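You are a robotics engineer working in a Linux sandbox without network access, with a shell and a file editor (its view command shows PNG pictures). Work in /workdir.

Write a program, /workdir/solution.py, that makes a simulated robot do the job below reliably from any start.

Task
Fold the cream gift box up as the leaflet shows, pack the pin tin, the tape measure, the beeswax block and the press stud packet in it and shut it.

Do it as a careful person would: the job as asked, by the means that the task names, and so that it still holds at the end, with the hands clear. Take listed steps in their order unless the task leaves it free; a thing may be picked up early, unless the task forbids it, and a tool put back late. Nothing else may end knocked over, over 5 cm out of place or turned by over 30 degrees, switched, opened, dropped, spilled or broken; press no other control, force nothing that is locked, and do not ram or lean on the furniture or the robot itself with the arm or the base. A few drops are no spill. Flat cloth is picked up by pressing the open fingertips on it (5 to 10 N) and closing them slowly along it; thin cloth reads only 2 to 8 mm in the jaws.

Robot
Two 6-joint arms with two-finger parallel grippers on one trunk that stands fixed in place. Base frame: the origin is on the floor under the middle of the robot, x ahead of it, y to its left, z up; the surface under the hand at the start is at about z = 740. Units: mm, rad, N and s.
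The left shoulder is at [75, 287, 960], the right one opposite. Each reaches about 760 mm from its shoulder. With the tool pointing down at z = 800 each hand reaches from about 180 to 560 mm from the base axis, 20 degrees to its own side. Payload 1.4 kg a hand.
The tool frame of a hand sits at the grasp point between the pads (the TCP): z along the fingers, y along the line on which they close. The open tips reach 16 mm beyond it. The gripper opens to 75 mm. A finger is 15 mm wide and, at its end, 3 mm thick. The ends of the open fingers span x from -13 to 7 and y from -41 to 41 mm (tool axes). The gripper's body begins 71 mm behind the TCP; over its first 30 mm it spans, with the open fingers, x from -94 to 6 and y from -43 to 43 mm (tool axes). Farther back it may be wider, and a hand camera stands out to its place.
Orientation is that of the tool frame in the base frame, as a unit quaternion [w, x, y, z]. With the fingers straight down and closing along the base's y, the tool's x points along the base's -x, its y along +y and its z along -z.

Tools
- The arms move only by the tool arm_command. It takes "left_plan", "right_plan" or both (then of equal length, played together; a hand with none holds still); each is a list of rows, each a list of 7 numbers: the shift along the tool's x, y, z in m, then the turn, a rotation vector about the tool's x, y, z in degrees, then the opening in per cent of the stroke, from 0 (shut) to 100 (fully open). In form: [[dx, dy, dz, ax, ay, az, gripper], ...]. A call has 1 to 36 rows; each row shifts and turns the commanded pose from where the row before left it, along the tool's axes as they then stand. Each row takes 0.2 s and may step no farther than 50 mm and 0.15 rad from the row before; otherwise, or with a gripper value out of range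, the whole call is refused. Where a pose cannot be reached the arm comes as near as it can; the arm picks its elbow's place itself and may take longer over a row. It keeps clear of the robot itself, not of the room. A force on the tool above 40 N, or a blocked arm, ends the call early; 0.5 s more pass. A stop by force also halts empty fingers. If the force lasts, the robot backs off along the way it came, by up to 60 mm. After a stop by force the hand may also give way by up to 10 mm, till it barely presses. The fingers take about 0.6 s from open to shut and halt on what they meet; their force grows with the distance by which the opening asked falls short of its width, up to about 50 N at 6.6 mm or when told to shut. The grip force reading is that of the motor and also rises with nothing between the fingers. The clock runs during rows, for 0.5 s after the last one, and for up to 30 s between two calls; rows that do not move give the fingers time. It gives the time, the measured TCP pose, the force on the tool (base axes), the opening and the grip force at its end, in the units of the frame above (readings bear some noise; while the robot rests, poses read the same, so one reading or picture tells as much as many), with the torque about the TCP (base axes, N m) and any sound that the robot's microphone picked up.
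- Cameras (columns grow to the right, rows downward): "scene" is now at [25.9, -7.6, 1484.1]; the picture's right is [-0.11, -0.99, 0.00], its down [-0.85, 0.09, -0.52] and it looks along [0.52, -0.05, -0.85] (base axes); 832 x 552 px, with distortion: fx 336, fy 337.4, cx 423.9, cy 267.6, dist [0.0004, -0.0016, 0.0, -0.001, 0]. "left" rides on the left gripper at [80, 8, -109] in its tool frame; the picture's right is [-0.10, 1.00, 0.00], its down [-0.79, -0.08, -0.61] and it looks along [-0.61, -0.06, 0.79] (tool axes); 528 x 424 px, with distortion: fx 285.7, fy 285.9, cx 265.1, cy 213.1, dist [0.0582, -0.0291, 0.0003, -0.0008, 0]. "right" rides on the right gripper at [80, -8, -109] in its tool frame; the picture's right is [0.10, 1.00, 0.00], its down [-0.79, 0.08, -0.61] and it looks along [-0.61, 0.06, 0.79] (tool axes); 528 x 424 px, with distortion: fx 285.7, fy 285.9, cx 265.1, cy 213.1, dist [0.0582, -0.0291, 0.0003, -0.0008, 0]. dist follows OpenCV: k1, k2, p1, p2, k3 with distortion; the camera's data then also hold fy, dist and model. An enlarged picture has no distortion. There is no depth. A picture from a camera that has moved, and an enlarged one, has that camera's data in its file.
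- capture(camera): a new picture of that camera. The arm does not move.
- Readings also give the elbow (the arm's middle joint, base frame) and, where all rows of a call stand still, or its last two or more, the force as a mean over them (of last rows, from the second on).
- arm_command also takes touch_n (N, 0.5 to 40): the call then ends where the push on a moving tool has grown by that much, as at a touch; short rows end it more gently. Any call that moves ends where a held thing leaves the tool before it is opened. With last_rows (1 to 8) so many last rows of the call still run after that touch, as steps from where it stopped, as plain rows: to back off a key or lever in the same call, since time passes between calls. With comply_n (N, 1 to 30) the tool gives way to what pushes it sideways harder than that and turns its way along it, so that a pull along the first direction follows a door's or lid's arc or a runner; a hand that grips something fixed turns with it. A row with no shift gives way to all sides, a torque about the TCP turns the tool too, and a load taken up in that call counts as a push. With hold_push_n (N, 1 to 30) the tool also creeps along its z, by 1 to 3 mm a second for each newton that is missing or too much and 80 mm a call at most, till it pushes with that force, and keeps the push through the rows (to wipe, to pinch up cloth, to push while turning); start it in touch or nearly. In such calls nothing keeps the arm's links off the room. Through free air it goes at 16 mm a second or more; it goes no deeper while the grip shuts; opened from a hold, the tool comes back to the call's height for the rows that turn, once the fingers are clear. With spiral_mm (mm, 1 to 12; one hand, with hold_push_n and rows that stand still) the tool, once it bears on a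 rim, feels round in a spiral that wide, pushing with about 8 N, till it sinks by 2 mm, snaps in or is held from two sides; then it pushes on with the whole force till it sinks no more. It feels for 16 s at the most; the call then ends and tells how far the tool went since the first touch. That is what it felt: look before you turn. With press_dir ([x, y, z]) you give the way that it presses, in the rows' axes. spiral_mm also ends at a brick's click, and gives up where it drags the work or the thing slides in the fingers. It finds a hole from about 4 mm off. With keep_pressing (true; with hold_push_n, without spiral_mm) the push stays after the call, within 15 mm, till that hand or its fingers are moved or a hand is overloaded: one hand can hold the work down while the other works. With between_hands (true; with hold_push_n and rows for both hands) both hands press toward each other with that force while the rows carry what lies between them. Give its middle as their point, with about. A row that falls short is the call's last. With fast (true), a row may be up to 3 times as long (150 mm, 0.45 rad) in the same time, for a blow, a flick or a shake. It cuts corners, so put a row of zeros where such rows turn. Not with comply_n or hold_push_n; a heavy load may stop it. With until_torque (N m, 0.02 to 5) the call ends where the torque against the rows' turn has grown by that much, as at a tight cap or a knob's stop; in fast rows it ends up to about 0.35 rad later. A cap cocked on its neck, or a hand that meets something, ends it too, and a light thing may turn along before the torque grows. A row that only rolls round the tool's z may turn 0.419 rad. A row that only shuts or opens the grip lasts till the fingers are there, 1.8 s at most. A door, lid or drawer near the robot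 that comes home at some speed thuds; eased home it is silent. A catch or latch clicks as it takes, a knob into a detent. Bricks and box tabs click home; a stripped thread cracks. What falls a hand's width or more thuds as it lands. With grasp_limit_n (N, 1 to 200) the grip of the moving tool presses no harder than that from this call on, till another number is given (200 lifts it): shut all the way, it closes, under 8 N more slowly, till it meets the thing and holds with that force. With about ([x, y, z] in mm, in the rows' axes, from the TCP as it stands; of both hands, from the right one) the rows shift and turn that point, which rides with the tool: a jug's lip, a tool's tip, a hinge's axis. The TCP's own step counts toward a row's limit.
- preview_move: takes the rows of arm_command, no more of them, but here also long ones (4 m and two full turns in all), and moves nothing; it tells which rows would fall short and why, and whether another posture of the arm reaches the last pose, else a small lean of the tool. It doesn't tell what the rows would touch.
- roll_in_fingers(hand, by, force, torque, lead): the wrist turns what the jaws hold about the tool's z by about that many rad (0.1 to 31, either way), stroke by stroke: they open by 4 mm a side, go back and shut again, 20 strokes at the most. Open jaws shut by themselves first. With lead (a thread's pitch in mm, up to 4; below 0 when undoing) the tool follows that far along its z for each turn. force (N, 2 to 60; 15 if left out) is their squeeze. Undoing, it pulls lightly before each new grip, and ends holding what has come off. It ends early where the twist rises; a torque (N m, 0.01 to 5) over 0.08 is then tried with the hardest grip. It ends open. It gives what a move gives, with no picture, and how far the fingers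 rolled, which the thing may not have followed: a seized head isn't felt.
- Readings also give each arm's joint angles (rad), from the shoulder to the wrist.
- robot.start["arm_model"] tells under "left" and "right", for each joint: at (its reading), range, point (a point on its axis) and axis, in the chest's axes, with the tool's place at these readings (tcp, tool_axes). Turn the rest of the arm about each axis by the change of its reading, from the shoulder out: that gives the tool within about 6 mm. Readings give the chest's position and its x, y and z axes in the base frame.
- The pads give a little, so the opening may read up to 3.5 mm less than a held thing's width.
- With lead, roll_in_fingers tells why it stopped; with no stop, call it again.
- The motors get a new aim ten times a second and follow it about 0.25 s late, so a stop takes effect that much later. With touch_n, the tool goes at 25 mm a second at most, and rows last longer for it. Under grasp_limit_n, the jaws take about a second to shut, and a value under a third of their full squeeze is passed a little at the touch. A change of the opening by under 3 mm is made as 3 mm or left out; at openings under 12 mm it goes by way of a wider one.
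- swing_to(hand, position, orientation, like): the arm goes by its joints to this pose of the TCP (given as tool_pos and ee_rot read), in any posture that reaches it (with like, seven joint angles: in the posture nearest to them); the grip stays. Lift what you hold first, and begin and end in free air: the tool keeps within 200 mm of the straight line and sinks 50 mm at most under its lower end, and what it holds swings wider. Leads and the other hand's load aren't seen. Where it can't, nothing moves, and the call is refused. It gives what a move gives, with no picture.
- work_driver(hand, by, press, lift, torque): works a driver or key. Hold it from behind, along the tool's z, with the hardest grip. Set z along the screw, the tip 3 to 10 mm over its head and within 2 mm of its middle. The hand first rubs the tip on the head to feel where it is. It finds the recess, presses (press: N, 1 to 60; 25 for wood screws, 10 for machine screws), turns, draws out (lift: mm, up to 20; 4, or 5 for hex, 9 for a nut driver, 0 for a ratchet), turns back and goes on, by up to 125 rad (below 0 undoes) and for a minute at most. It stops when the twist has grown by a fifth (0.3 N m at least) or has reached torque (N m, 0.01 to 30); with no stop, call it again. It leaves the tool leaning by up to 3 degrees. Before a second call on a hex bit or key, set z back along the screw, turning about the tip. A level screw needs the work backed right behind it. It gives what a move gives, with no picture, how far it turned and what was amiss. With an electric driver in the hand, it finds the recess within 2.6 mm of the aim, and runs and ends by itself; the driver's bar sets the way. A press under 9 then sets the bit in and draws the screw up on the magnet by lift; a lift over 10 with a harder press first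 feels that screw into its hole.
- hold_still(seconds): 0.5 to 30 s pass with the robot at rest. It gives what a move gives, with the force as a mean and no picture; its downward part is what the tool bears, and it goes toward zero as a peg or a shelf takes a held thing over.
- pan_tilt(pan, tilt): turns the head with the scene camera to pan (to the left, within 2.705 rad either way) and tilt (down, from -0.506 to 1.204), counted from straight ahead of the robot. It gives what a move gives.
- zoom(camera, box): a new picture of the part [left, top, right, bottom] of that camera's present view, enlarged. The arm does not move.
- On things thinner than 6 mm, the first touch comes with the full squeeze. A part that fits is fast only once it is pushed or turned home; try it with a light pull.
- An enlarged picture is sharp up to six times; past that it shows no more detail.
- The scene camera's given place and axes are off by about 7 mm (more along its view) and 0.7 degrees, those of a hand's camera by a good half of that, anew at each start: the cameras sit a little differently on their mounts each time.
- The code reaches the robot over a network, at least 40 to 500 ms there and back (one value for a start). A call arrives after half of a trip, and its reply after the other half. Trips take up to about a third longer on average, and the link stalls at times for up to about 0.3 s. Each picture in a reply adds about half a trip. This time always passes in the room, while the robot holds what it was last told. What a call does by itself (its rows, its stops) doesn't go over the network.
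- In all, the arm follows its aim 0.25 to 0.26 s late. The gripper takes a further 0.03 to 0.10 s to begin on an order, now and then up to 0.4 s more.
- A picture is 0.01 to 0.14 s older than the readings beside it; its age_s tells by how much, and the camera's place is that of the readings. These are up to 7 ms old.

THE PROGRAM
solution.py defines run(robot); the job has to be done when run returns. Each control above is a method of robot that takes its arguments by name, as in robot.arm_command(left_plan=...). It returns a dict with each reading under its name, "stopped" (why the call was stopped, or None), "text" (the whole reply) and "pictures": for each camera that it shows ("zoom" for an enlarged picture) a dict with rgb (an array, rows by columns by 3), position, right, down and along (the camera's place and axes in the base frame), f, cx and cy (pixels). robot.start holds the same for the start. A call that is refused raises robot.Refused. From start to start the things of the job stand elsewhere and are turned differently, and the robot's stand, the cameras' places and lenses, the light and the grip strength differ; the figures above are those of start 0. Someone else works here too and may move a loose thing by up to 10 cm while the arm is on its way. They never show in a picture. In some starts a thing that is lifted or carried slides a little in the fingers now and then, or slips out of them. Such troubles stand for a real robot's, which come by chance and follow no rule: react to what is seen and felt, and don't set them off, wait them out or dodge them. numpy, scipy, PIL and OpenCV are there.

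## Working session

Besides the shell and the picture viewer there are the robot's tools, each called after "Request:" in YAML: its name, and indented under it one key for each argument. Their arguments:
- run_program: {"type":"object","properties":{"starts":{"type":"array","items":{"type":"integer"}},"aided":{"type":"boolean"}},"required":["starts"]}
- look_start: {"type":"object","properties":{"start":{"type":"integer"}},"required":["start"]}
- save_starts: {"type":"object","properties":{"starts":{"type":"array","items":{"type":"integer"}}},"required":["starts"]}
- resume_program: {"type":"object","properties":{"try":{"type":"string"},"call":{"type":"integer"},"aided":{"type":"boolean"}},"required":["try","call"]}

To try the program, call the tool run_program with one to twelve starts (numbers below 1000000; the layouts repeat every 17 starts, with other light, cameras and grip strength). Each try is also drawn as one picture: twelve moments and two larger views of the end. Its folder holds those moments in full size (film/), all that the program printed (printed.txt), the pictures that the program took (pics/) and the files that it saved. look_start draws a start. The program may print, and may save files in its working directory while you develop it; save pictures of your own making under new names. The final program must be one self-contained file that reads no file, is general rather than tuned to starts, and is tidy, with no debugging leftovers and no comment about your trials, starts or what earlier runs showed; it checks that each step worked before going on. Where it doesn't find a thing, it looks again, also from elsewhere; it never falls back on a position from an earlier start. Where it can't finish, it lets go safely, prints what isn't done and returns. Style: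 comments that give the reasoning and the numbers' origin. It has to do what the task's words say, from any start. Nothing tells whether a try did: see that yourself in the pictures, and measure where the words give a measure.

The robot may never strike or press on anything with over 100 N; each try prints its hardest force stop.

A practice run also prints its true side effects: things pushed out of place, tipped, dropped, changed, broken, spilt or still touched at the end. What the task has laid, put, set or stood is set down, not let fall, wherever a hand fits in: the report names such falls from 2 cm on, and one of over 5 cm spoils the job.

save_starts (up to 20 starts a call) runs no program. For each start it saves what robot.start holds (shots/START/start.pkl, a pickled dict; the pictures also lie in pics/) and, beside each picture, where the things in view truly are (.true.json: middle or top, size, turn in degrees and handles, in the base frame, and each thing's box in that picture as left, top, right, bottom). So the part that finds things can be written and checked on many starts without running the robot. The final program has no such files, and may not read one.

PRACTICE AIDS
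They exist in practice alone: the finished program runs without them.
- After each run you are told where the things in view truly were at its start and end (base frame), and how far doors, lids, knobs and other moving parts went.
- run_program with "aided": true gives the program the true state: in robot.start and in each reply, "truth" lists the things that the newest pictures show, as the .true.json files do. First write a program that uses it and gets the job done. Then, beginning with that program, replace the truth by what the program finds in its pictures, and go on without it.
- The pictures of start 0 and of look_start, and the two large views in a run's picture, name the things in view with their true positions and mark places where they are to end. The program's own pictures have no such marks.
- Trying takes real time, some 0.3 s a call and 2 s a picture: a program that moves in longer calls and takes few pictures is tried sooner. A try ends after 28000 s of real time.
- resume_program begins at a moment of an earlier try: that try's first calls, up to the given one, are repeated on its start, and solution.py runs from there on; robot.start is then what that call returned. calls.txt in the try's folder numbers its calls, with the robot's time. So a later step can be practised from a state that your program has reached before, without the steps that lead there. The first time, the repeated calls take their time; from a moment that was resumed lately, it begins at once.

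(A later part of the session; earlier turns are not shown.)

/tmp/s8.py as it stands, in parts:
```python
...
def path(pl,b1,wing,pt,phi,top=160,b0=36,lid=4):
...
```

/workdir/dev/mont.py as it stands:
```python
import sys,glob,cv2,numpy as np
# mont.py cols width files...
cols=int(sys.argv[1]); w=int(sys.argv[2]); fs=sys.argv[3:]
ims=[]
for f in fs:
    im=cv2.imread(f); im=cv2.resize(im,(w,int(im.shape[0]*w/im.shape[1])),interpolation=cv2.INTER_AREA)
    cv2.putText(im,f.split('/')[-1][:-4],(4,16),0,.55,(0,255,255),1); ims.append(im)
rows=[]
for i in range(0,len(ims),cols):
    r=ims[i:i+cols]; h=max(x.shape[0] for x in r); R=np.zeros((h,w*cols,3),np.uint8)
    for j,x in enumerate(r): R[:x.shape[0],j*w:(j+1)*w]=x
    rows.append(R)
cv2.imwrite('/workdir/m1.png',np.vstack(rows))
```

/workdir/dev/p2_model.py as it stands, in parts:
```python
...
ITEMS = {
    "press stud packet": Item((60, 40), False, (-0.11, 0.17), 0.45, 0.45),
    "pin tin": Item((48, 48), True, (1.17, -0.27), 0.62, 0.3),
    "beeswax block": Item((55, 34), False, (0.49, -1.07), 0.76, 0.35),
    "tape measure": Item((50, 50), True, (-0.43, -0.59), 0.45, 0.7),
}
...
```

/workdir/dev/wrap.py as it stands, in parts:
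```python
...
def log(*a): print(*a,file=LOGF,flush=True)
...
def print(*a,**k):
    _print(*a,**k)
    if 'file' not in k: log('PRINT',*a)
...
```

```bash
cd /workdir; cat > dev/lg.sh <<'E'
#!/bin/bash
# lg.sh RUN[_startN] [from to] : brief log (steps, looks, texts) or the calls from..to
f=$(ls /workdir/runs/$1/log.txt /workdir/runs/$1_*/log.txt 2>/dev/null | head -1)
if [ -z "$2" ]; then grep -E "^(==|--|PRINT|   LOOK|   ITEMS|    find_item)|heard|reach|meet|blocked|force" $f | grep -vE "^   LOOK [^:]*$|raise |Trouble:" | sed -E 's/\[ */[/g; s/  */ /g; s/, cpu [0-9]+//; s/\. / /g; s/\.\]/]/g' | cut -c1-${W:-150}
else awk -v a=$2 -v b=$3 '$1+0>0{n=$1+0} n>=a&&n<=b' $f | grep -vE "^[0-9]+ [0-9]+ [a-z_]+ (zoom|capture) *$|^  File|^    [a-z]+[ .(]|^ +[~^]|^Traceback|Trouble:|^$" | sed -E 's/ f w/ w/g; s/\[ */[/g; s/  */ /g; s/\. / /g; s/\.\]/]/g; s/^([0-9]+) [0-9]+ /\1 /' | cut -c1-${W:-150}; fi
E
dev/lg.sh 072_start0 | grep -v "ITEMS\|find_item\|-- pick\|-- put"; n=$(grep -m1 -oP "STEP 4 .*call \K[0-9]+" runs/072_start0/log.txt); dev/lg.sh 072_start0 $n $((n+32))
```

```text
== STEP 0 find the flat box (call 0)
== STEP 1 calibrate the arms (call 5)
== STEP 2 choose the place of work (call 29)
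== STEP 3 clear the place of work (call 30)
== STEP 4 slide the box there (call 93)
PRINT Trying to slide the box there: the flat box does not follow the fingers
-- stand_back (call 190)
== STEP 4 slide the box there (call 194)
== STEP 5 calibrate the arms there (call 208)
== STEP 6 fold up the near side wall (call 228)
-- lift_wall near (call 236)
 LOOK [392.3 -114.6 6.1] d[4.3 0.4 0.1] near:22>15/16 nbe:15>8/9
-- push_wall near 156 (call 272)
 LOOK [392.8 -114.6 6.3] d[3.8 0.4 -0.7] near:93>84/85 nfe:-25>-40/-41 nbe:-25>-41/-41
-- push_wall near 162 (call 297)
 LOOK [392.8 -114.6 6.3] d[3.8 0.4 -0.7] near:95>96/96 nfe:-25>-41/-41 nbe:-25>-42/-41
== STEP 7 fold up the far side wall (call 309)
-- lift_wall far (call 319)
 LOOK [392.5 -114.9 6 ] d[4.5 0.1 -0 ] far:23>17/17 ffe:15>9/10
-- push_wall far 156 (call 355)
 LOOK [389.5 -114.1 6.7] d[4.5 -0.1 -0.3] far:91>91/88 ffe:-25>-5/-4 fbe:-25>-13/-11
== STEP 8 fold in the near back ear (call 381)
-- fold_ear right near back ear 159 0 (call 393)
 LOOK [392.4 -117.5 6.7] d[4.4 0.5 -0.3] nbe:88>83/81
== STEP 9 fold in the far back ear (call 415)
-- fold_ear right far back ear 159 0 (call 415)
 LOOK [392.5 -117.8 6.5] d[4.5 0.2 -0.5] fbe:88>83/84 nbe:83>82/81
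== STEP 10 fold in the near front ear (call 437)
 LOOK [392.5 -117.8 6.5] d[4.5 0.2 -0.5] nbe:82>82/81
 LOOK [392.5 -117.8 6.5] d[4.5 0.2 -0.5] nbe:82>82/81
 LOOK [392.6 -117.8 6.5] d[4.6 0.2 -0.5] nbe:82>81/81
-- fold_ear left near front ear 159 0 (call 447)
 LOOK [392.4 -117.8 6.3] d[4.4 0.2 -0.7] nfe:88>86/85 nbe:81>81/81
== STEP 11 fold in the far front ear (call 468)
-- fold_ear left far front ear 159 0 (call 468)
 LOOK [392.2 -117.9 6.2] d[4.2 0.1 0.2] ffe:88>91/85 nfe:86>86/85 nbe:81>81/81
== STEP 12 fold up the front wall (call 490)
 LOOK [391.9 -118.2 6.1] d[3.9 -0.2 0.1] front:30>38/37 ffe:91>88/85 nfe:86>85/85 nbe:81>82/81
== STEP 13 roll the inner wall over and lock its tabs (call 514)
-- roll_inner_wall (call 514)
-- lock_tabs (call 541)
547 1002 lock_tabs L[-3 78 14] e[-2.6 0.9 2.3] f[0 0 -10] w6.4 inner=92 rim=88 heard: click, click
 LOOK [391.8 -118.4 5.9] d[3.8 0.6 -0.1] nbe:82>82/81
== STEP 14 fold up the back wall with the lid (call 555)
 LOOK [391.8 -118.4 5.9] d[3.8 0.6 -0.1] nbe:82>81/81
 LOOK [392 -119.5 5.9] d[4 0.5 -0.1] nbe:81>81/81
 LOOK [364.5 -109.7 -11.3] d[4.5 0.3 -0.3] nbe:81>81/81
 LOOK [366.7 -110.9 -11.9] d[5.7 0.1 -0.9] tilt1.0 back:30>4/-0 lid:6>14/18 nbe:81>86/81
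 LOOK [365.2 -109.3 -12.3] d[5.2 -0.3 -0.3] back:30>3/-3 lid:6>13/20 nbe:86>70/81
 LOOK [366 -110.7 -12.5] d[5 0.3 -0.5] back:30>6/-2 lid:6>11/20 nbe:70>66/81
PRINT Trying to fold up the back wall with the lid: the back wall does not come up
-- stand_back (call 616)
== STEP 14 fold up the back wall with the lid (call 622)
 LOOK [364.6 -109.9 -12.3] d[4.6 1.1 -0.3] back:6>4/-2 lid:11>14/20 nbe:66>80/81
 LOOK [365.3 -109 -12.1] d[4.3 1 -0.1] lid:14>15/20 nbe:80>79/81
 LOOK [363.4 -109 -13 ] d[4.4 2 -1 ] inner:90>90/95 back:30>4/-2 lid:6>14/20 nbe:79>67/81
 LOOK [365.8 -111.3 -12.9] d[4.8 1.7 -0.9] inner:90>90/96 back:30>6/-3 lid:6>12/20 nbe:67>68/81
 LOOK [367.4 -112.6 -12.4] d[5.4 0.4 -0.4] rim:89>89/84 inner:90>90/97 back:30>6/-3 lid:6>10/20 nbe:68>80/81
PRINT Trying to fold up the back wall with the lid: the back wall does not come up
-- stand_back (call 673)
== STEP 14 fold up the back wall with the lid (call 679)
 LOOK [365.6 -111.6 -12.2] d[3.6 1.4 -0.2] tilt1.0 rim:89>89/84 inner:90>90/96 back:6>4/-2 lid:10>13/19 nbe:80>80/81
 LOOK [366.3 -111.4 -12 ] d[4.3 0.6 -0 ] rim:89>89/84 inner:90>90/97 back:4>3/-2 lid:13>14/19 nbe:80>81/81
 LOOK [366.4 -114.3 -12 ] d[5.4 -0.3 -0 ] rim:89>89/84 inner:90>90/97 back:30>1/-2 lid:6>14/18 nbe:81>72/81
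 LOOK [365.5 -115.3 -12.7] d[5.5 0.7 -0.7] rim:89>89/84 inner:90>90/97 back:30>5/-3 lid:6>12/20 nbe:72>79/81
 LOOK [367.2 -116.5 -12.7] d[6.2 0.5 -0.7] tilt1.0 inner:90>90/98 back:30>7/-0 lid:6>10/21 nbe:79>82/81
PRINT Trying to fold up the back wall with the lid: the back wall does not come up
-- stand_back (call 733)
PRINT Not done: fold up the back wall with the lid; fold in the lid's near wing; fold in the lid's far wing; fold in the lid's flap; let go of the tra
 ITEMS press[455 221]81 s0.98 d[5 1] pin[267 219]0 s0.88 d[8 3] beeswax[377 165]69 s0.84 d[5 0] tape[509 147]0 s0.94 d[7 0]
== STEP 4 slide the box there (call 93, cpu 13)
94 slide_blank L[-2 105 70] e[-1.8 0.2 0.4] w0.0 R[-1 -202 68] e[-0.9 -1.9 -1.7] w0.0 
 LOOK [357.3 -237 -24.7] d[4.3 2 -0.7]
96 slide_blank L[1 103 14] e[1.2 -2 4.2] w0.0 R[-3 -202 8] e[-2.5 -1.9 -1.9] w0.0 
97 slide_blank L[-1 105 8] e[-0.5 -0.1 -1.6] w0.0 R[0 -201 10] e[0.4 -1 -0.5] w0.0 
98 slide_blank L[-2 106 7] e[-2 0.6 -2.6] w0.0 R[-3 -199 12] e[-2.8 1 1.9] w0.0 
99 slide_blank L[0 104 11] e[0.2 -0.7 0.9] w0.0 R[1 -200 11] e[1 0.2 0.6] w0.0 
100 slide_blank L[-6 108 1] e[-5.3 2.6 -1 ] f[0 0 -7] w0.0 R[0 -200 2] e[0.5 -0.1 -0.1] f[0 0 -7] w0.0 
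101 slide_blank L[-86 213 0] e[2.9 -1.5 -2 ] f[0 0 -7] w0.0 R[54 -82 1] e[-37 -47.3 -1.1] f[0 0 -7] w0.0 
102 slide_blank L[-93 222 0] e[-0.7 5.8 -1.8] f[0 0 -7] w0.0 R[87 -39 1] e[-41.2 -50.6 -1.1] f[0 0 -7] w0.0 
103 slide_blank L[-93 222 -1] e[-4.4 13.8 -2.6] f[0 0 -7] w0.0 R[88 -37 1] e[-43.9 -52.3 -1 ] f[0 0 -7] w0.0 
104 slide_blank L[-93 222 -1] e[-8.1 21.3 -2.8] f[0 0 -7] w0.0 R[88 -37 1] e[-46.4 -53.8 -1.1] f[0 0 -7] w0.0 
105 slide_blank L[-91 223 74] e[1.6 0.9 4.6] w0.0 R[92 -35 70] e[3.1 1.4 -0.6] w0.0 
106 slide_blank L[-283 551 220] e[-0.2 1.8 -0.3] w75.0 R[50 -247 221] e[0.1 -2.6 1 ] w74.8 
 LOOK [401.2 -128.7 0.7] d[4.2 1.3 -0.3]
108 slide_blank L[0 106 70] e[-0 1.2 0.2] w0.0 R[2 -200 72] e[1.7 -0.2 2.1] w0.0 
 LOOK [401.3 -128.7 0.6] d[4.3 1.3 -0.4]
110 slide_blank L[-1 106 10] e[-1 1.2 -0.3] w0.0 R[1 -201 12] e[1.3 -0.6 2.4] w0.0 
111 slide_blank L[-1 106 10] e[-0.4 0.6 -0.2] w0.0 R[2 -200 11] e[1.6 -0.5 0.6] w0.0 
112 slide_blank R[1 -201 10] e[1 -0.6 -0.4] w0.0 
113 slide_blank R[-1 -200 9] e[-1.3 -0.3 -1.4] w0.0 
114 slide_blank L[-5 110 -1] e[-4.6 4.8 -2.5] f[0 0 -7] w0.0 R[-6 -200 3] e[-6.6 0.4 0.7] f[0 0 -7] w0.0 
115 slide_blank L[-22 121 0] e[11.6 -5.7 -1.6] f[0 0 -7] w0.0 R[-4 -194 2] e[-19 -15.1 0.1] f[0 0 -7] w0.0 
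116 slide_blank L[-34 129 1] e[11 -3.5 -1.5] f[0 0 -7] w0.0 R[0 -188 2] e[-33.5 -24.1 -0.3] f[0 0 -7] w0.0 
117 slide_blank L[-36 130 0] e[8.7 0.3 -2.3] f[0 0 -7] w0.0 R[3 -186 1] e[-45.4 -30.7 -0.6] f[0 0 -7] w0.0 
118 slide_blank L[-37 132 0] e[5.7 5.4 -2.2] f[0 0 -7] w0.0 R[8 -183 1] e[-52.8 -34.4 -0.8] f[0 0 -7] w0.0 
119 slide_blank L[-36 133 74] e[1.1 1 4.2] w0.0 R[10 -183 70] e[2 -0.6 -0.8] w0.0 
120 slide_blank L[-66 511 219] e[-0.3 1.6 -0.8] w75.0 R[-106 -351 220] e[-1.1 -1.1 0.2] w75.0 
 LOOK [397.5 -116 4.8] d[4.5 1 -0.2]
122 slide_blank L[1 105 69] e[0.5 -0.5 -1 ] w0.0 R[0 -199 70] e[0.2 0.5 0.3] w0.0 
 LOOK [397.7 -116 4.8] d[4.7 1 -0.2]
124 slide_blank L[1 105 10] e[0.9 -0.2 -0 ] w0.0 R[-1 -200 11] e[-0.7 0.4 0.6] w0.0 
125 slide_blank R[1 -199 10] e[1.3 0.5 0.4] w0.0 
```

```bash
cd /workdir; dev/lg.sh 072_start0 562 582; echo; dev/lg.sh 067 519 536; echo; dev/lg.sh 072_start9 | grep -v "find_item\|-- pick\|-- put\|ITEMS"
```

```text
562 take_tray L[0 77 16] e[0.4 -0.1 -2.2] w6.0 inner=93
 LOOK [392 -119.5 5.9] d[4 0.5 -0.1] nbe:81>81/81
564 move_tray L[0 87 24] e[1.3 -0.2 6.2] w6.0 back=-1
565 move_tray L[-1 86 19] e[0.5 -1.3 0.9] w6.0 
566 move_tray L[-2 86 17] e[-0 -1.1 -1.1] w6.0 
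567 move_tray L[-3 87 17] e[-1.5 0.6 -1.1] w6.0 back=-0
 LOOK [364.5 -109.7 -11.3] d[4.5 0.3 -0.3] nbe:81>81/81
569 raise_lid R[0 -329 113] e[-0 -0.1 -5.1] w75.0 
570 raise_lid R[0 -322 33] e[-0.4 0.3 -1.8] w74.8 
571 raise_lid R[1 -321 33] e[0.9 0.7 -1 ] w75.0 
572 raise_lid R[1 -322 33] e[1 0.6 -1.1] w75.0 
573 raise_lid R[0 -322 33] e[0.3 0.6 -0.9] w75.0 
574 raise_lid L[1 82 16] e[-0.5 1.8 -2.1] w6.0 lid=-1
575 raise_lid R[-1 -278 32] e[-0.9 -0.6 -3.9] w75.0 
576 raise_lid L[3 77 14] e[1.2 -0.8 -3.8] f[0 0 -12] w6.0 lid=3
577 raise_lid R[-2 -49 253] e[-2 3.4 0.4] f[0 0.8 -0.1] w75.0 near=89
578 raise_lid R[0 -9 245] e[-0.1 2.9 -3.7] f[0 0.8 -0.2] w75.0 
579 raise_lid hold_still 
580 raise_lid R[-3 -221 177] e[-3.3 1.8 -3.4] w75.0 flap=1 lid=18
581 raise_lid R[-24 -273 221] e[0.2 0.7 -1.9] w75.0 
582 raise_lid L[2 78 21] e[0.4 -0.6 2.8] w6.0 

519 move_tray L[10 74 19] e[-0.4 -0.7 1.4] w5.9 stops so far: 2
520 move_tray L[10 74 19] e[-0.4 -0.6 1.3] w5.9 stops so far: 2
 LOOK [362.7 -111.4 -12 ] d[11.7 -1.4 0 ] nbe:85>84/84
522 raise_lid R[4 -330 118] e[3.6 -0.7 0.1] w74.9 stops so far: 2
523 raise_lid R[0 -322 36] e[0.2 0.5 1.9] w74.9 stops so far: 2
524 raise_lid R[2 -323 35] e[2.1 -0.7 0.7] w74.9 stops so far: 2
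525 raise_lid R[2 -323 35] e[1.6 -0.8 0.3] w74.9 stops so far: 2
526 raise_lid R[0 -323 33] e[-0 -0.8 -1.8] w74.9 stops so far: 2
527 raise_lid L[2 86 19] e[-0.2 4.4 1 ] w5.9 lid=-1 stops so far: 2
528 raise_lid R[0 -277 40] e[-0.4 0.1 3.2] w74.9 stops so far: 2
529 raise_lid L[6 81 17] e[4 1.3 -0.6] f[0 0 -12] w5.9 lid=4 stops so far: 2
530 raise_lid R[-4 -51 251] e[-4 2 -1.8] f[-0 0.8 -0.1] w74.9 flap=2 far=90 near=89 lid=17 stops so far: 2
531 raise_lid R[-3 -9 243] e[-2.5 2.6 -5.7] f[0 0.8 -0.2] w74.9 lid=16 back=89 stops so far: 2
532 raise_lid hold_still lid=15 back=90 stops so far: 2
533 raise_lid R[-2 -220 177] e[-1.5 3.1 -3.1] w74.9 flap=1 lid=5 stops so far: 2
534 raise_lid R[-24 -272 219] e[-0.5 1.1 -3.1] w74.9 fbe=87 nbe=86 stops so far: 2
535 raise_lid L[5 79 21] e[2.8 0.1 2.9] w5.9 stops so far: 2
536 park R[14 -372 217] e[-0.8 1.2 -3.1] w74.9 stops so far: 2

== STEP 0 find the flat box (call 0)
== STEP 1 calibrate the arms (call 5)
== STEP 2 choose the place of work (call 27)
== STEP 3 clear the place of work (call 28)
== STEP 4 slide the box there (call 123)
PRINT Trying to slide the box there: the left hand is held up by something
-- stand_back (call 129)
== STEP 4 slide the box there (call 137)
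== STEP 5 calibrate the arms there (call 165)
== STEP 6 fold up the near side wall (call 190)
-- lift_wall near (call 200)
 LOOK [360.1 -113.7 6.5] d[-0.9 0.3 0.5] near:0>2/0 nbe:0>-0/0
-- lift_wall near (call 233)
 LOOK [360.3 -113.8 6.5] d[-0.7 0.2 0.5] near:2>-30/0 nbe:-0>12/0
-- lift_wall near (call 267)
289 576 lift_wall R[-127 -85 41] e[9.7 6.1 34.3] f w55.0 right hand out of reach, approached as far as the arm can: row 2 (row 2: the arm would meet t
PRINT Trying to fold up the near side wall: right hand out of reach, approached as far as the arm can: row 2 (row 2: the arm would meet the robot's bo
-- stand_back (call 289)
== STEP 6 fold up the near side wall (call 297)
 LOOK [361 -112.7 6.4] d[0 0.3 0.4] near:-30>-30/0 nbe:12>7/0
 LOOK [361.1 -112.7 6.4] d[0.1 0.3 0.4] nbe:7>7/0
 LOOK [361.2 -113.1 6.4] d[-0.8 0.9 0.4] nbe:7>8/0
-- lift_wall near (call 307)
PRINT Trying to fold up the near side wall: the right hand is held up by something
-- stand_back (call 320)
== STEP 6 fold up the near side wall (call 328)
 LOOK [362.3 -111.5 6.2] d[-0.7 0.5 0.2] near:-30>-30/0 nbe:8>8/0
 LOOK [362.3 -111.5 6.2] d[-0.7 0.5 0.2] nbe:8>8/0
 LOOK [362.3 -111.6 6.2] d[-0.7 0.4 0.2] nbe:8>8/0
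-- lift_wall near (call 338)
360 716 lift_wall R[-125 -86 41] e[12.4 4.3 34.4] f w55.0 right hand out of reach, approached as far as the arm can: row 2 (row 2: the arm would meet 
PRINT Trying to fold up the near side wall: right hand out of reach, approached as far as the arm can: row 2 (row 2: the arm would meet the robot's bo
-- stand_back (call 360)
PRINT Not done: fold up the near side wall; fold up the far side wall; fold in the near back ear; fold in the far back ear; fold in the near front ear
```

```bash
cd /workdir; dev/lg.sh 072_start9 123 130; dev/lg.sh 072_start9 197 233; cat > dev/pic.py <<'E'
#!/usr/bin/env python3
"""pic.py RUN cols width call... : montage of the pictures taken at or just after these calls"""
import sys,glob,os,subprocess
run=(glob.glob(f'/workdir/runs/{sys.argv[1]}')+glob.glob(f'/workdir/runs/{sys.argv[1]}_*'))[0]
fs=[f for f in sorted(glob.glob(run+'/pics/*.png'),key=lambda f:int(os.path.basename(f).split('_')[0])) if not os.path.basename(f).startswith('000')]
ns=[int(l.split()[0]) for l in open(run+'/calls.txt') if l.split()[-1] in('zoom','capture')]
m=dict(zip(ns[::-1],fs[::-1])); out=[]
for c in map(int,sys.argv[4:]):
    n=min([k for k in m if k>=c] or [max(m)]); out.append(m[n]); print(n,os.path.basename(m[n]),end='; ')
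subprocess.run(['python3','/workdir/dev/mont.py',sys.argv[2],sys.argv[3],*out])
E
chmod +x dev/pic.py; dev/pic.py 072_start9 2 700 27 233 267 300
```

```text
 ITEMS press[491 223]171 s0.97 d[1 1] pin[299 149]0 s0.89 d[3 2] beeswax[531 141]162 s0.82 d[0 0] tape[401 175]0 s0.94 d[-1 2]
== STEP 4 slide the box there (call 123, cpu 15)
124 slide_blank L[-4 107 73] e[-3.8 2.5 3.5] w0.0 R[-3 -198 68] e[-2.7 2.2 -2.3] w0.0 
 LOOK [304 -259.2 14.7] d[2 0.8 -0.3]
126 slide_blank L[-4 104 12] e[-3.1 -1 1.9] w0.0 R[-2 -195 7] e[-2.2 4.6 -3.4] w0.0 
127 slide_blank L[-2 104 10] e[-1.6 -1.4 -0 ] w0.0 R[-3 -201 9] e[-2.8 -0.7 -1.2] w0.0 
128 slide_blank L[0 110 7] e[0.6 5.4 -3.3] w0.0 R[0 -199 10] e[0 0.4 -0.4] w0.0 
129 slide_blank L[0 113 7] e[0.1 7.4 -3.5] w0.0 
 try: f()
PRINT Trying to slide the box there: the left hand is held up by something
-- stand_back (call 129)
130 stand_back L[1 112 7] e[0.2 -0.4 0.5] w0.0 
197 hold L[31 44 12] e[1.4 -0.7 0.5] w0.0 
198 hold L[32 44 4] e[1.7 -1.3 0.9] w0.0 
199 hold L[29 46 -1] e[-1.3 1.2 -3.5] f[0 0 -14] w0.0 
 LOOK [364 -117.8 9.5] d[-0 0.2 0.5]
-- lift_wall near (call 200)
201 scoop R[-131 -124 81] e[-4.5 -3.1 -2.4] w60.1 
202 scoop R[-131 -115 8] e[-5.2 0 -0.7] w60.1 
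203 scoop R[-130 -114 7] e[-3.5 0.6 -1.2] w60.1 
204 scoop R[-129 -117 9] e[-3.4 -2.1 0.7] w60.1 
205 scoop R[-127 -117 9] e[-0.5 -2.2 0.4] w60.1 
206 scoop R[-125 -115 4] e[1 -2.9 7.6] w59.8 
207 scoop R[-124 -96 7] e[1.7 -4.6 2.9] w60.1 
208 scoop R[-125 -96 9] e[1.4 -4.2 1.7] w60.1 
209 scoop R[-124 -117 11] e[1.8 -2.2 2 ] w60.1 
210 scoop R[-129 -117 10] e[-3.5 -2.5 0.6] w60.1 
211 scoop R[-128 -114 8] e[-1.7 0.2 -1.4] w60.1 
212 scoop R[-122 -114 13] e[3.9 0.2 3.1] w60.1 
213 scoop R[-127 -114 10] e[-1.1 0.3 0.6] w60.1 
214 scoop R[-127 -114 4] e[-0.8 -1.3 6.7] w59.8 
215 scoop R[-128 -104 4] e[-1.7 -12.6 0.4] w60.5 
216 scoop R[-128 -104 7] e[-2 -12.2 -0.2] w60.5 nbe=4
217 scoop R[-129 -104 10] e[-2.8 -11.6 -3 ] w60.3 nbe=3
218 scoop R[-130 -106 18] e[-3.7 -10.8 -5 ] w60.3 
219 scoop R[-130 -110 24] e[-3.6 -10.1 -7.3] w60.3 nbe=2
220 scoop R[-130 -111 26] e[-3.7 -15.6 -8.3] w60.3 
221 scoop R[-125 -104 26] e[1.2 -18.9 -10 ] w60.3 
222 lift_wall R[-130 -89 26] e[-1.2 1.9 0.2] w16.3 nbe=0
223 lift_wall R[-131 -95 21] e[-2.4 1.1 -0.4] w16.3 
224 lift_wall R[-131 -95 21] e[-1.6 0.7 0.1] w0.0 
225 lift_wall R[-130 -95 22] e[-1.5 1.1 0.2] w24.0 
226 lift_wall R[-128 -126 75] e[0.6 -0.1 0.2] w24.0 
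227 lift_wall R[-109 -120 42] e[-2.4 -2.1 -0.2] w0.0 
228 lift_wall R[-108 -117 42] e[-1.2 0.8 -0.3] w0.0 
229 lift_wall R[-106 -118 42] e[0.7 0.2 -0.3] w0.0 
230 lift_wall R[-106 -118 4] e[1 0.3 0.7] w0.0 
231 lift_wall R[-108 -117 78] e[-0.8 0.9 -1.9] w0.0 
232 park R[-125 -348 220] e[-2.4 -0.9 -0.2] w75.0 
 LOOK [360.1 -113.7 6.5] d[-0.9 0.3 0.5] near:0>2/0 nbe:0>-0/0
-- lift_wall near (call 233)
28 037_zoom.png; 233 274_zoom.png; 267 311_zoom.png; 300 346_zoom.png; 
```

View /workdir/m1.png

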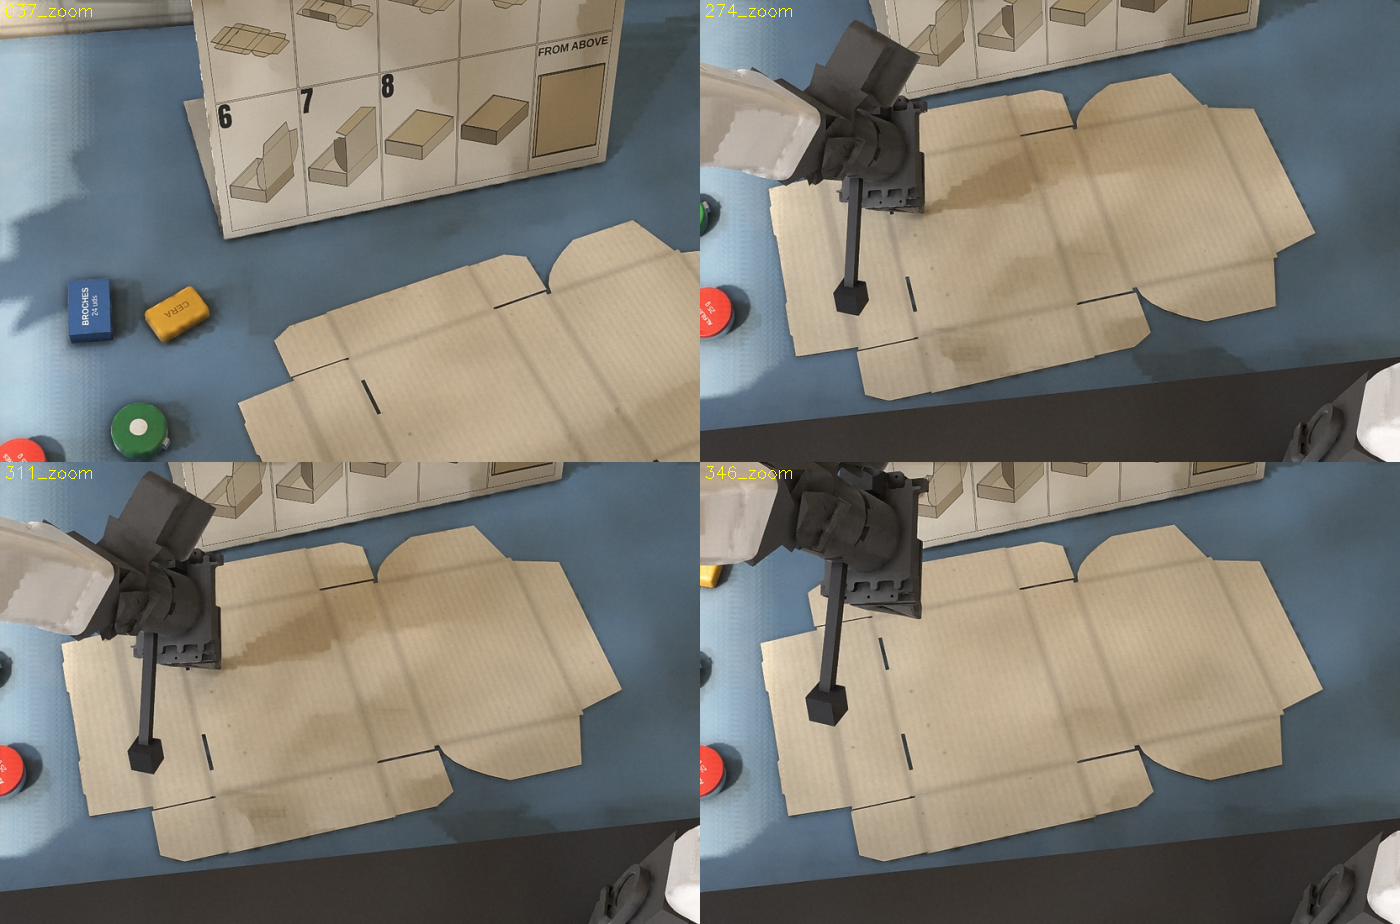

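```bash
cd /workdir; cat > dev/sc.py <<'E'
import sys,re,glob
for pat in sys.argv[1:]:
  for f in sorted(glob.glob(f'/workdir/runs/{pat}*/log.txt')):
    rows=[];print(f.split('/')[-2])
    for l in list(open(f))+['']:
        m=re.match(r'(\d+) \d+ scoop +([LR])\[(.*?)\] e\[(.*?)\].*?w[\d.]+ *(.*)',l)
        if m: rows.append((m[1],m[2],[float(x) for x in m[3].split()],[float(x) for x in m[4].split()],re.sub('stops.*','',m[5]).strip()))
        elif rows:
            ks=[i for i,r in enumerate(rows) if i and rows[i-1][2][2]-r[2][2]>1.5 and r[3][2]>3.5 and i<len(rows)-7]
            o=f'{rows[0][0]}{rows[0][1]} '
            for k in ks: o+=f"| tab{rows[k][3][2]-7:.1f} "+' '.join(f'({r[3][1]:.0f},{r[3][2]:.0f}){r[4]}' for r in rows[k+1:k+3])
            print(o,'||',' '.join(f'({r[3][1]:.0f},{r[3][2]:.0f}){r[4]}' for r in rows[-5:])); rows=[]
E
python3 dev/sc.py 067 072
```

```text
067_start1
79R | tab-2.0 (-12,0)nbe=1 (-12,-0)nbe=4| tab-0.5 (-12,0) (-12,-1)nbe=4 || (-12,-3) (-11,-5)nbe=5 (-6,-5)nbe=12 (-9,-6)nbe=14 (-3,-4)nbe=27
166L | tab-2.4 (22,-2)ffe=1 (21,-2)ffe=6| tab-0.3 (21,-2) (21,-4)ffe=4 || (19,-5) (18,-8) (8,-7)ffe=16 (4,-6)ffe=24 (2,-4)ffe=28
444L | tab-2.6 (21,-2) (21,-1)inner=1 rim=1 front=3| tab0.1 (21,-2) (21,-3)front=2 || (19,-4) (18,-7) (11,-7)inner=3 rim=3 front=6 (8,-5)inner=4 rim=4 front=8 (4,-2)inner=6 rim=6 front=11
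072_start0
237R | tab-0.9 (-13,0) (-13,-2)nbe=3| tab-0.2 (-13,0) (-13,-2)nbe=2 || (-12,-3)nbe=3 (-12,-5) (-8,-5)nbe=9 (-8,-5)nbe=13 (-4,-4)nbe=25
320L | tab-2.2 (22,-2) (21,-4)ffe=3 || (20,-7) (19,-10)ffe=2 (12,-11)ffe=10 (8,-12)ffe=16 (6,-10)ffe=22
491L | tab-2.0 (20,-2) (20,-5)| tab0.0 (20,-2) (20,-5) || (19,-7) (18,-9)front=1 (10,-7)inner=2 rim=3 front=5 (8,-7)inner=3 rim=4 front=7 (4,-5)inner=5 rim=5 front=10
072_start3
384R | tab-0.3 (-1,3) (-1,-0)| tab0.0 (-12,0) (-12,-2)nbe=2 || (-2,-0)nbe=1 (-2,-2) (-2,-1) (-2,-1) (0,0)
418R | tab-0.2 (-13,0) (-12,-1)nbe=4| tab-0.2 (-12,2)nbe=2 (-12,-0)nbe=4 || (-12,-2)nbe=5 (-10,-4)nbe=7 (-6,-4)nbe=12 (-5,-3)nbe=17 (-10,-3)nbe=21
453R  || (-1,-3) (-0,-1) (-0,1) (-3,-1) (2,3)
476R | tab0.8 (-12,3)nbe=10 (-11,1)nbe=13| tab-1.7 (-12,4)nbe=10 near=9 (-11,2)nbe=12 || (-11,-1)nbe=10 (-7,-2)nbe=15 (-5,-0) (-8,-2) (-12,-3)nbe=16 near=11
550L  || (-0,5) (-0,-1) (-2,-1) (-1,-0) (2,5)
574L  || (0,-5) (0,-6) (3,-1) (2,-1) (2,5)
598L  || (1,4) (-0,1) (-1,1) (-2,1) (0,6)
072_start5
108R | tab-1.7 (-14,0)nbe=1 (-13,-1)nbe=4| tab-0.2 (-12,-0) (-12,-2)nbe=4 || (-11,-3) (-11,-5) (-7,-5)nbe=9 (-7,-6)nbe=14 (-4,-4)nbe=25
144R | tab-1.3 (-12,1)nbe=11 near=7 (-12,0)nbe=14| tab-0.1 (-12,1)nbe=11 near=7 (-12,-1)nbe=12 near=9 || (-10,-2)nbe=11 near=14 (-6,-2)nbe=14 near=15 (-4,-2) (-9,-4)nbe=12 (-15,-5)nbe=14 near=16
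217L | tab-0.3 (22,-3) (22,-0)ffe=8 || (21,-6)ffe=3 (20,-10)ffe=2 (14,-9)ffe=10 (6,-2)ffe=28 (5,-1)ffe=30
502L | tab-0.6 (22,-3) (22,-5) || (21,-5) (20,-9) (16,-12)inner=1 front=3 (8,-8)inner=4 rim=4 front=8 (4,-5)inner=5 rim=5 front=10
072_start9
201R | tab0.6 (-5,3) (-4,2)| tab-0.3 (-13,0) (-12,-0)nbe=4 || (-12,-3)nbe=3 (-11,-5) (-10,-7)nbe=2 (-16,-8) (-19,-10)
234R | tab1.0 (-3,6) (-2,6)| tab0.0 (-1,8) (-0,8) || (-3,2) (-2,2) (-2,2) (-2,4) (-3,5)
268R | tab1.0 (-2,9) (-1,9)| tab-1.9 (-0,-1) (1,3)| tab-0.3 (-1,8) (-1,8) || (-2,4) (-2,4) (0,5) (-1,5) (-2,6)
308R | tab0.7 (-4,10) (-2,10) || (-4,9) (-1,7) (-1,5) (1,6) (-0,5)
339R | tab-0.2 (-2,4) (-2,3)| tab-3.4 (-2,3) (-1,3)| tab1.1 (-2,12) (-1,12)| tab-3.2 (-1,3) (-2,4)| tab0.0 (-2,11) (-0,11) || (-5,5) (-4,4) (-4,4) (-3,3) (-4,7)
```

```bash
cd /workdir; dev/lg.sh 072_start3 | grep -v "find_item\|-- pick\|-- put\|ITEMS"; dev/lg.sh 072_start5 | grep -v "find_item\|-- pick\|-- put\|ITEMS"
```

```text
== STEP 0 find the flat box (call 0)
== STEP 1 calibrate the arms (call 4)
== STEP 2 choose the place of work (call 24)
== STEP 3 clear the place of work (call 25)
PRINT Trying to clear the place of work: the left hand is held up by something
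-- stand_back (call 112)
== STEP 3 clear the place of work (call 118)
PRINT Trying to clear the place of work: the left hand is held up by something
-- stand_back (call 135)
== STEP 3 clear the place of work (call 150)
== STEP 4 slide the box there (call 151)
PRINT Trying to slide the box there: the flat box does not follow the fingers
-- stand_back (call 247)
== STEP 4 slide the box there (call 251)
PRINT Trying to slide the box there: the flat box does not follow the fingers
-- stand_back (call 349)
== STEP 4 slide the box there (call 353)
== STEP 5 calibrate the arms there (call 353)
== STEP 6 fold up the near side wall (call 373)
-- lift_wall near (call 383)
 LOOK [394 -112.5 6.2] d[-2 -1.5 0.2] near:0>-22/0 nbe:0>8/1
-- lift_wall near (call 417)
 LOOK [392.1 -110 4 ] d[-1.9 -1 -0 ] near:11>12/9 nbe:15>8/8
-- lift_wall near (call 452)
PRINT Trying to fold up the near side wall: the right hand is held up by something
-- stand_back (call 457)
== STEP 6 fold up the near side wall (call 465)
 LOOK [392.8 -108.1 4 ] d[-2.2 -1.1 -0 ] near:12>8/9 nbe:8>10/8
 LOOK [392.8 -108.1 4 ] d[-2.2 -1.1 -0 ] near:8>3/9 nbe:10>15/8
 LOOK [392.9 -108.2 4 ] d[-2.1 -1.2 -0 ] near:3>4/9 nbe:15>14/8
-- lift_wall near (call 475)
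 LOOK [390.8 -105 1.5] d[-1.2 -1 -0.5] near:23>16/16 nbe:15>10/8
-- push_wall near 156 (call 511)
 LOOK [395.5 -104.4 2.3] d[-1.5 -1.4 -0.7] near:93>101/56 nfe:-25>-35/0 nbe:-25>-16/8
== STEP 7 fold up the far side wall (call 537)
 LOOK [395.4 -104.3 2.3] d[-1.6 -1.3 -0.7] near:101>103/56 nfe:-35>-33/0 nbe:-16>-16/8
 LOOK [395.5 -104.3 2.4] d[-1.5 -1.3 -0.6] near:103>97/56 nfe:-33>-32/0 nbe:-16>-16/8
 LOOK [395.4 -104.3 2.3] d[-1.6 -1.3 -0.7] near:97>100/56 nfe:-32>-31/0 nbe:-16>-16/8
-- lift_wall far (call 549)
PRINT Trying to fold up the far side wall: the left hand cannot reach [520 -10 742]
-- stand_back (call 555)
== STEP 7 fold up the far side wall (call 563)
 LOOK [396.1 -105.4 2.4] d[-1.9 -1.4 -0.6] far:-0>-0/0 ffe:0>1/1 near:100>96/56 nfe:-31>-29/0 nbe:-16>-16/8
 LOOK [396.1 -105.4 2.4] d[-1.9 -1.4 -0.6] near:96>100/56 nfe:-29>-27/0 nbe:-16>-16/8
 LOOK [396 -105.4 2.4] d[-2 -1.4 -0.6] near:100>97/56 nbe:-16>-16/8
-- lift_wall far (call 573)
PRINT Trying to fold up the far side wall: the left hand cannot reach [520 -9 742]
-- stand_back (call 579)
== STEP 7 fold up the far side wall (call 587)
 LOOK [397.9 -106.4 2.4] d[-2.1 -1.4 -0.6] far:-0>-0/0 ffe:1>1/1 near:97>100/56 nbe:-16>-16/8
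 LOOK [397.9 -106.4 2.4] d[-2.1 -1.4 -0.6] near:100>93/56 nbe:-16>-16/8
 LOOK [397.9 -106.3 2.4] d[-2.1 -1.3 -0.6] near:93>95/56 nbe:-16>-16/8
-- lift_wall far (call 597)
PRINT Trying to fold up the far side wall: the left hand cannot reach [522 -7 742]
-- stand_back (call 603)
PRINT Not done: fold up the far side wall; fold in the near back ear; fold in the far back ear; fold in the near front ear; fold in the far front ear;
== STEP 0 find the flat box (call 0)
== STEP 1 calibrate the arms (call 5)
== STEP 2 choose the place of work (call 25)
== STEP 3 clear the place of work (call 26)
== STEP 4 slide the box there (call 27)
== STEP 5 calibrate the arms there (call 78)
== STEP 6 fold up the near side wall (call 97)
-- lift_wall near (call 107)
 LOOK [391.6 -106.1 12.3] d[-2.4 3.9 1.3] near:19>11/14 nbe:15>13/9
-- lift_wall near (call 143)
 LOOK [389.5 -103 10.5] d[-2.5 4 1.5] near:19>13/16 nbe:15>13/9
-- push_wall near 156 (call 177)
 LOOK [390.5 -102.8 10.7] d[-2.5 4.2 0.7] near:99>104/60 nfe:-25>-27/0 nbe:-25>-14/9
== STEP 7 fold up the far side wall (call 204)
 LOOK [390.3 -102.9 10.7] d[-2.7 4.1 0.7] near:104>104/60 nfe:-27>-27/0 nbe:-14>-14/9
 LOOK [390.3 -102.8 10.8] d[-2.7 4.2 0.8] near:104>104/60 nfe:-27>-29/0 nbe:-14>-14/9
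 LOOK [390.3 -102.7 10.7] d[-2.7 4.3 0.7] near:104>106/60 nfe:-29>-33/0 nbe:-14>-14/9
-- lift_wall far (call 216)
 LOOK [391.2 -104 9.9] d[-1.8 4 0.9] far:23>19/22 ffe:15>13/15 near:106>108/60 nfe:-33>-32/0 nbe:-14>-14/9
-- push_wall far 156 (call 252)
 LOOK [389.5 -104.4 10.2] d[-2.5 4.6 1.2] far:92>94/91 ffe:-25>-9/-7 fbe:-25>-20/-20 near:108>110/60 nfe:-32>-34/0 nbe:-14>-14/9
== STEP 8 fold in the near back ear (call 274)
 LOOK [389.5 -104.4 10.2] d[-2.5 4.6 1.2] near:110>109/60 nfe:-34>-34/0 nbe:-14>-14/9
 LOOK [389.5 -104.4 10.2] d[-2.5 4.6 1.2] near:109>106/60 nfe:-34>-34/0 nbe:-14>-14/9
 LOOK [389.3 -104.2 10.2] d[-2.7 4.8 1.2] near:106>104/60 nfe:-34>-31/0 nbe:-14>-14/9
-- fold_ear right near back ear 159 0 (call 286)
 LOOK [391 -98.2 8.5] d[-2 3.8 1.5] near:90>90/53 nfe:-31>-30/0 nbe:88>88/16
== STEP 9 fold in the far back ear (call 308)
-- fold_ear right far back ear 159 0 (call 308)
 LOOK [390.2 -98.4 8.2] d[-2.8 4.6 1.2] fbe:88>88/89 near:90>90/53 nfe:-30>-23/0 nbe:88>84/16
== STEP 10 fold in the near front ear (call 330)
 LOOK [390.4 -98.5 8.2] d[-2.6 4.5 1.2] near:90>90/53 nfe:-23>-24/0 nbe:84>82/16
 LOOK [390.5 -98.4 8.2] d[-2.5 4.6 1.2] near:90>90/53 nfe:-24>-24/0 nbe:82>82/16
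 LOOK [390.5 -98.4 8.2] d[-2.5 4.6 1.2] near:90>90/53 nfe:-24>-24/0 nbe:82>83/16
-- fold_ear left near front ear 159 0 (call 342)
 LOOK [388.6 -112 20 ] d[-2.4 4 1 ] near:90>90/53 nfe:88>74/49 nbe:83>81/16
-- fold_ear left near front ear 163 10 (call 365)
375 805 fold_ear hold_still nfe=44 near=54 nbe=15 fbe=88 stopped (right hand): the force on the tool passed its limit at 40 N (the readings are from a
378 814 park L[134 465 274] e[20.6 -17.7 53.8] f w75.0 left hand out of reach, approached as far as the arm can: row 14 (row 14: joint 4 at its end (1
PRINT Trying to fold in the near front ear: left hand out of reach, approached as far as the arm can: row 14 (row 14: joint 4 at its end (1 is at the 
-- stand_back (call 378)
== STEP 10 fold in the near front ear (call 384)
 LOOK [404.3 -132.1 36.1] d[-1.7 4.9 1.1] near:90>90/54 nfe:88>71/44 nbe:81>82/15
 LOOK [404.6 -131.9 36 ] d[-1.4 5.1 1 ] near:90>90/54 nfe:71>72/44 nbe:82>80/15
 LOOK [391 -113.1 21.4] d[-2 3.9 1.4] near:90>90/53 nfe:72>75/44 nbe:80>80/15
 LOOK [391.1 -113.1 21.4] d[-1.9 3.9 1.4] near:90>90/53 nfe:75>66/44 nbe:80>81/15
 LOOK [392.3 -107.8 15.6] d[-1.7 4.2 1.6] near:90>90/53 nfe:66>78/44 nbe:81>88/15
 LOOK [392.3 -107.8 15.6] d[-1.7 4.2 1.6] near:90>90/53 nfe:78>79/44 nbe:88>86/15
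 LOOK [388.6 -108 14 ] d[-2.4 4 1 ] near:90>90/53 nfe:79>79/44 nbe:86>89/15
 LOOK [388.7 -108.1 13.9] d[-2.3 3.9 0.9] near:90>90/53 nfe:79>72/44 nbe:89>85/15
 LOOK [387.3 -108.3 13.2] d[-1.7 3.7 1.2] near:90>90/53 nfe:72>78/44 nbe:85>89/15
 LOOK [387.3 -108.4 13.2] d[-1.7 3.6 1.2] near:90>90/53 nfe:78>81/44 nbe:89>85/15
 LOOK [387.4 -108.3 13.2] d[-1.6 3.7 1.2] near:90>90/53 nfe:81>81/44 nbe:85>86/15
-- fold_ear left near front ear 159 0 (call 450)
 LOOK [390.1 -112.7 14.5] d[-1.9 4.3 1.5] near:90>90/53 nfe:88>77/32 nbe:86>86/15
-- fold_ear left near front ear 163 10 (call 465)
 LOOK [389.9 -112.8 14.5] d[-2.1 4.2 1.5] near:90>90/38 nfe:88>83/87 nbe:86>91/15
== STEP 11 fold in the far front ear (call 479)
-- fold_ear left far front ear 159 0 (call 479)
 LOOK [390 -113 14.4] d[-2 4 1.4] ffe:88>91/88 near:90>90/38 nfe:83>81/87 nbe:91>90/15
== STEP 12 fold up the front wall (call 501)
 LOOK [389.3 -113.8 14.5] d[-2.7 4.2 1.5] front:30>40/38 ffe:91>93/88 near:90>90/38 nfe:81>78/87 nbe:90>88/15
== STEP 13 roll the inner wall over and lock its tabs (call 524)
-- roll_inner_wall (call 524)
-- lock_tabs (call 552)
PRINT Trying to roll the inner wall over and lock its tabs: the tabs have not clicked into their slots
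-- stand_back (call 559)
== STEP 13 roll the inner wall over and lock its tabs (call 567)
 LOOK [390.5 -116 14.4] d[-1.5 4 1.4] front:90>90/99 rim:90>90/1 inner:90>90/2 far:88>88/55 ffe:90>90/105 near:90>90/40 nfe:90>90/103 nbe:88>88/15
 LOOK [390.6 -115.9 14.3] d[-1.4 4.1 1.3] front:90>90/99 rim:90>90/1 inner:90>90/2 far:88>88/55 ffe:90>90/105 near:90>90/40 nfe:90>90/103 nbe:88>89/15
 LOOK [390.8 -116 14.3] d[-1.2 4 1.3] front:90>90/99 rim:90>90/1 inner:90>90/2 far:88>88/55 ffe:90>90/105 near:90>90/40 nfe:90>90/103 nbe:89>91/15
-- roll_inner_wall (call 577)
-- lock_tabs (call 604)
PRINT Trying to roll the inner wall over and lock its tabs: the tabs have not clicked into their slots
-- stand_back (call 611)
== STEP 13 roll the inner wall over and lock its tabs (call 619)
 LOOK [391.2 -117.5 14.4] d[-1.8 4.5 1.4] front:90>90/99 rim:90>90/2 inner:90>90/2 far:88>88/56 ffe:90>90/106 near:90>90/39 nfe:90>90/104 nbe:91>87/15
 LOOK [391.4 -117.4 14.3] d[-1.6 4.6 1.3] front:90>90/99 rim:90>90/2 inner:90>90/2 far:88>88/56 ffe:90>90/106 near:90>90/39 nfe:90>90/104 nbe:87>89/15
 LOOK [391.4 -117.5 14.4] d[-1.6 4.5 1.4] front:90>90/99 rim:90>90/2 inner:90>90/2 far:88>88/56 ffe:90>90/106 near:90>90/39 nfe:90>90/104 nbe:89>88/15
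-- roll_inner_wall (call 626)
-- lock_tabs (call 650)
PRINT Trying to roll the inner wall over and lock its tabs: the tabs have not clicked into their slots
-- stand_back (call 657)
PRINT Not done: roll the inner wall over and lock its tabs; fold up the back wall with the lid; fold in the lid's near wing; fold in the lid's far win
```

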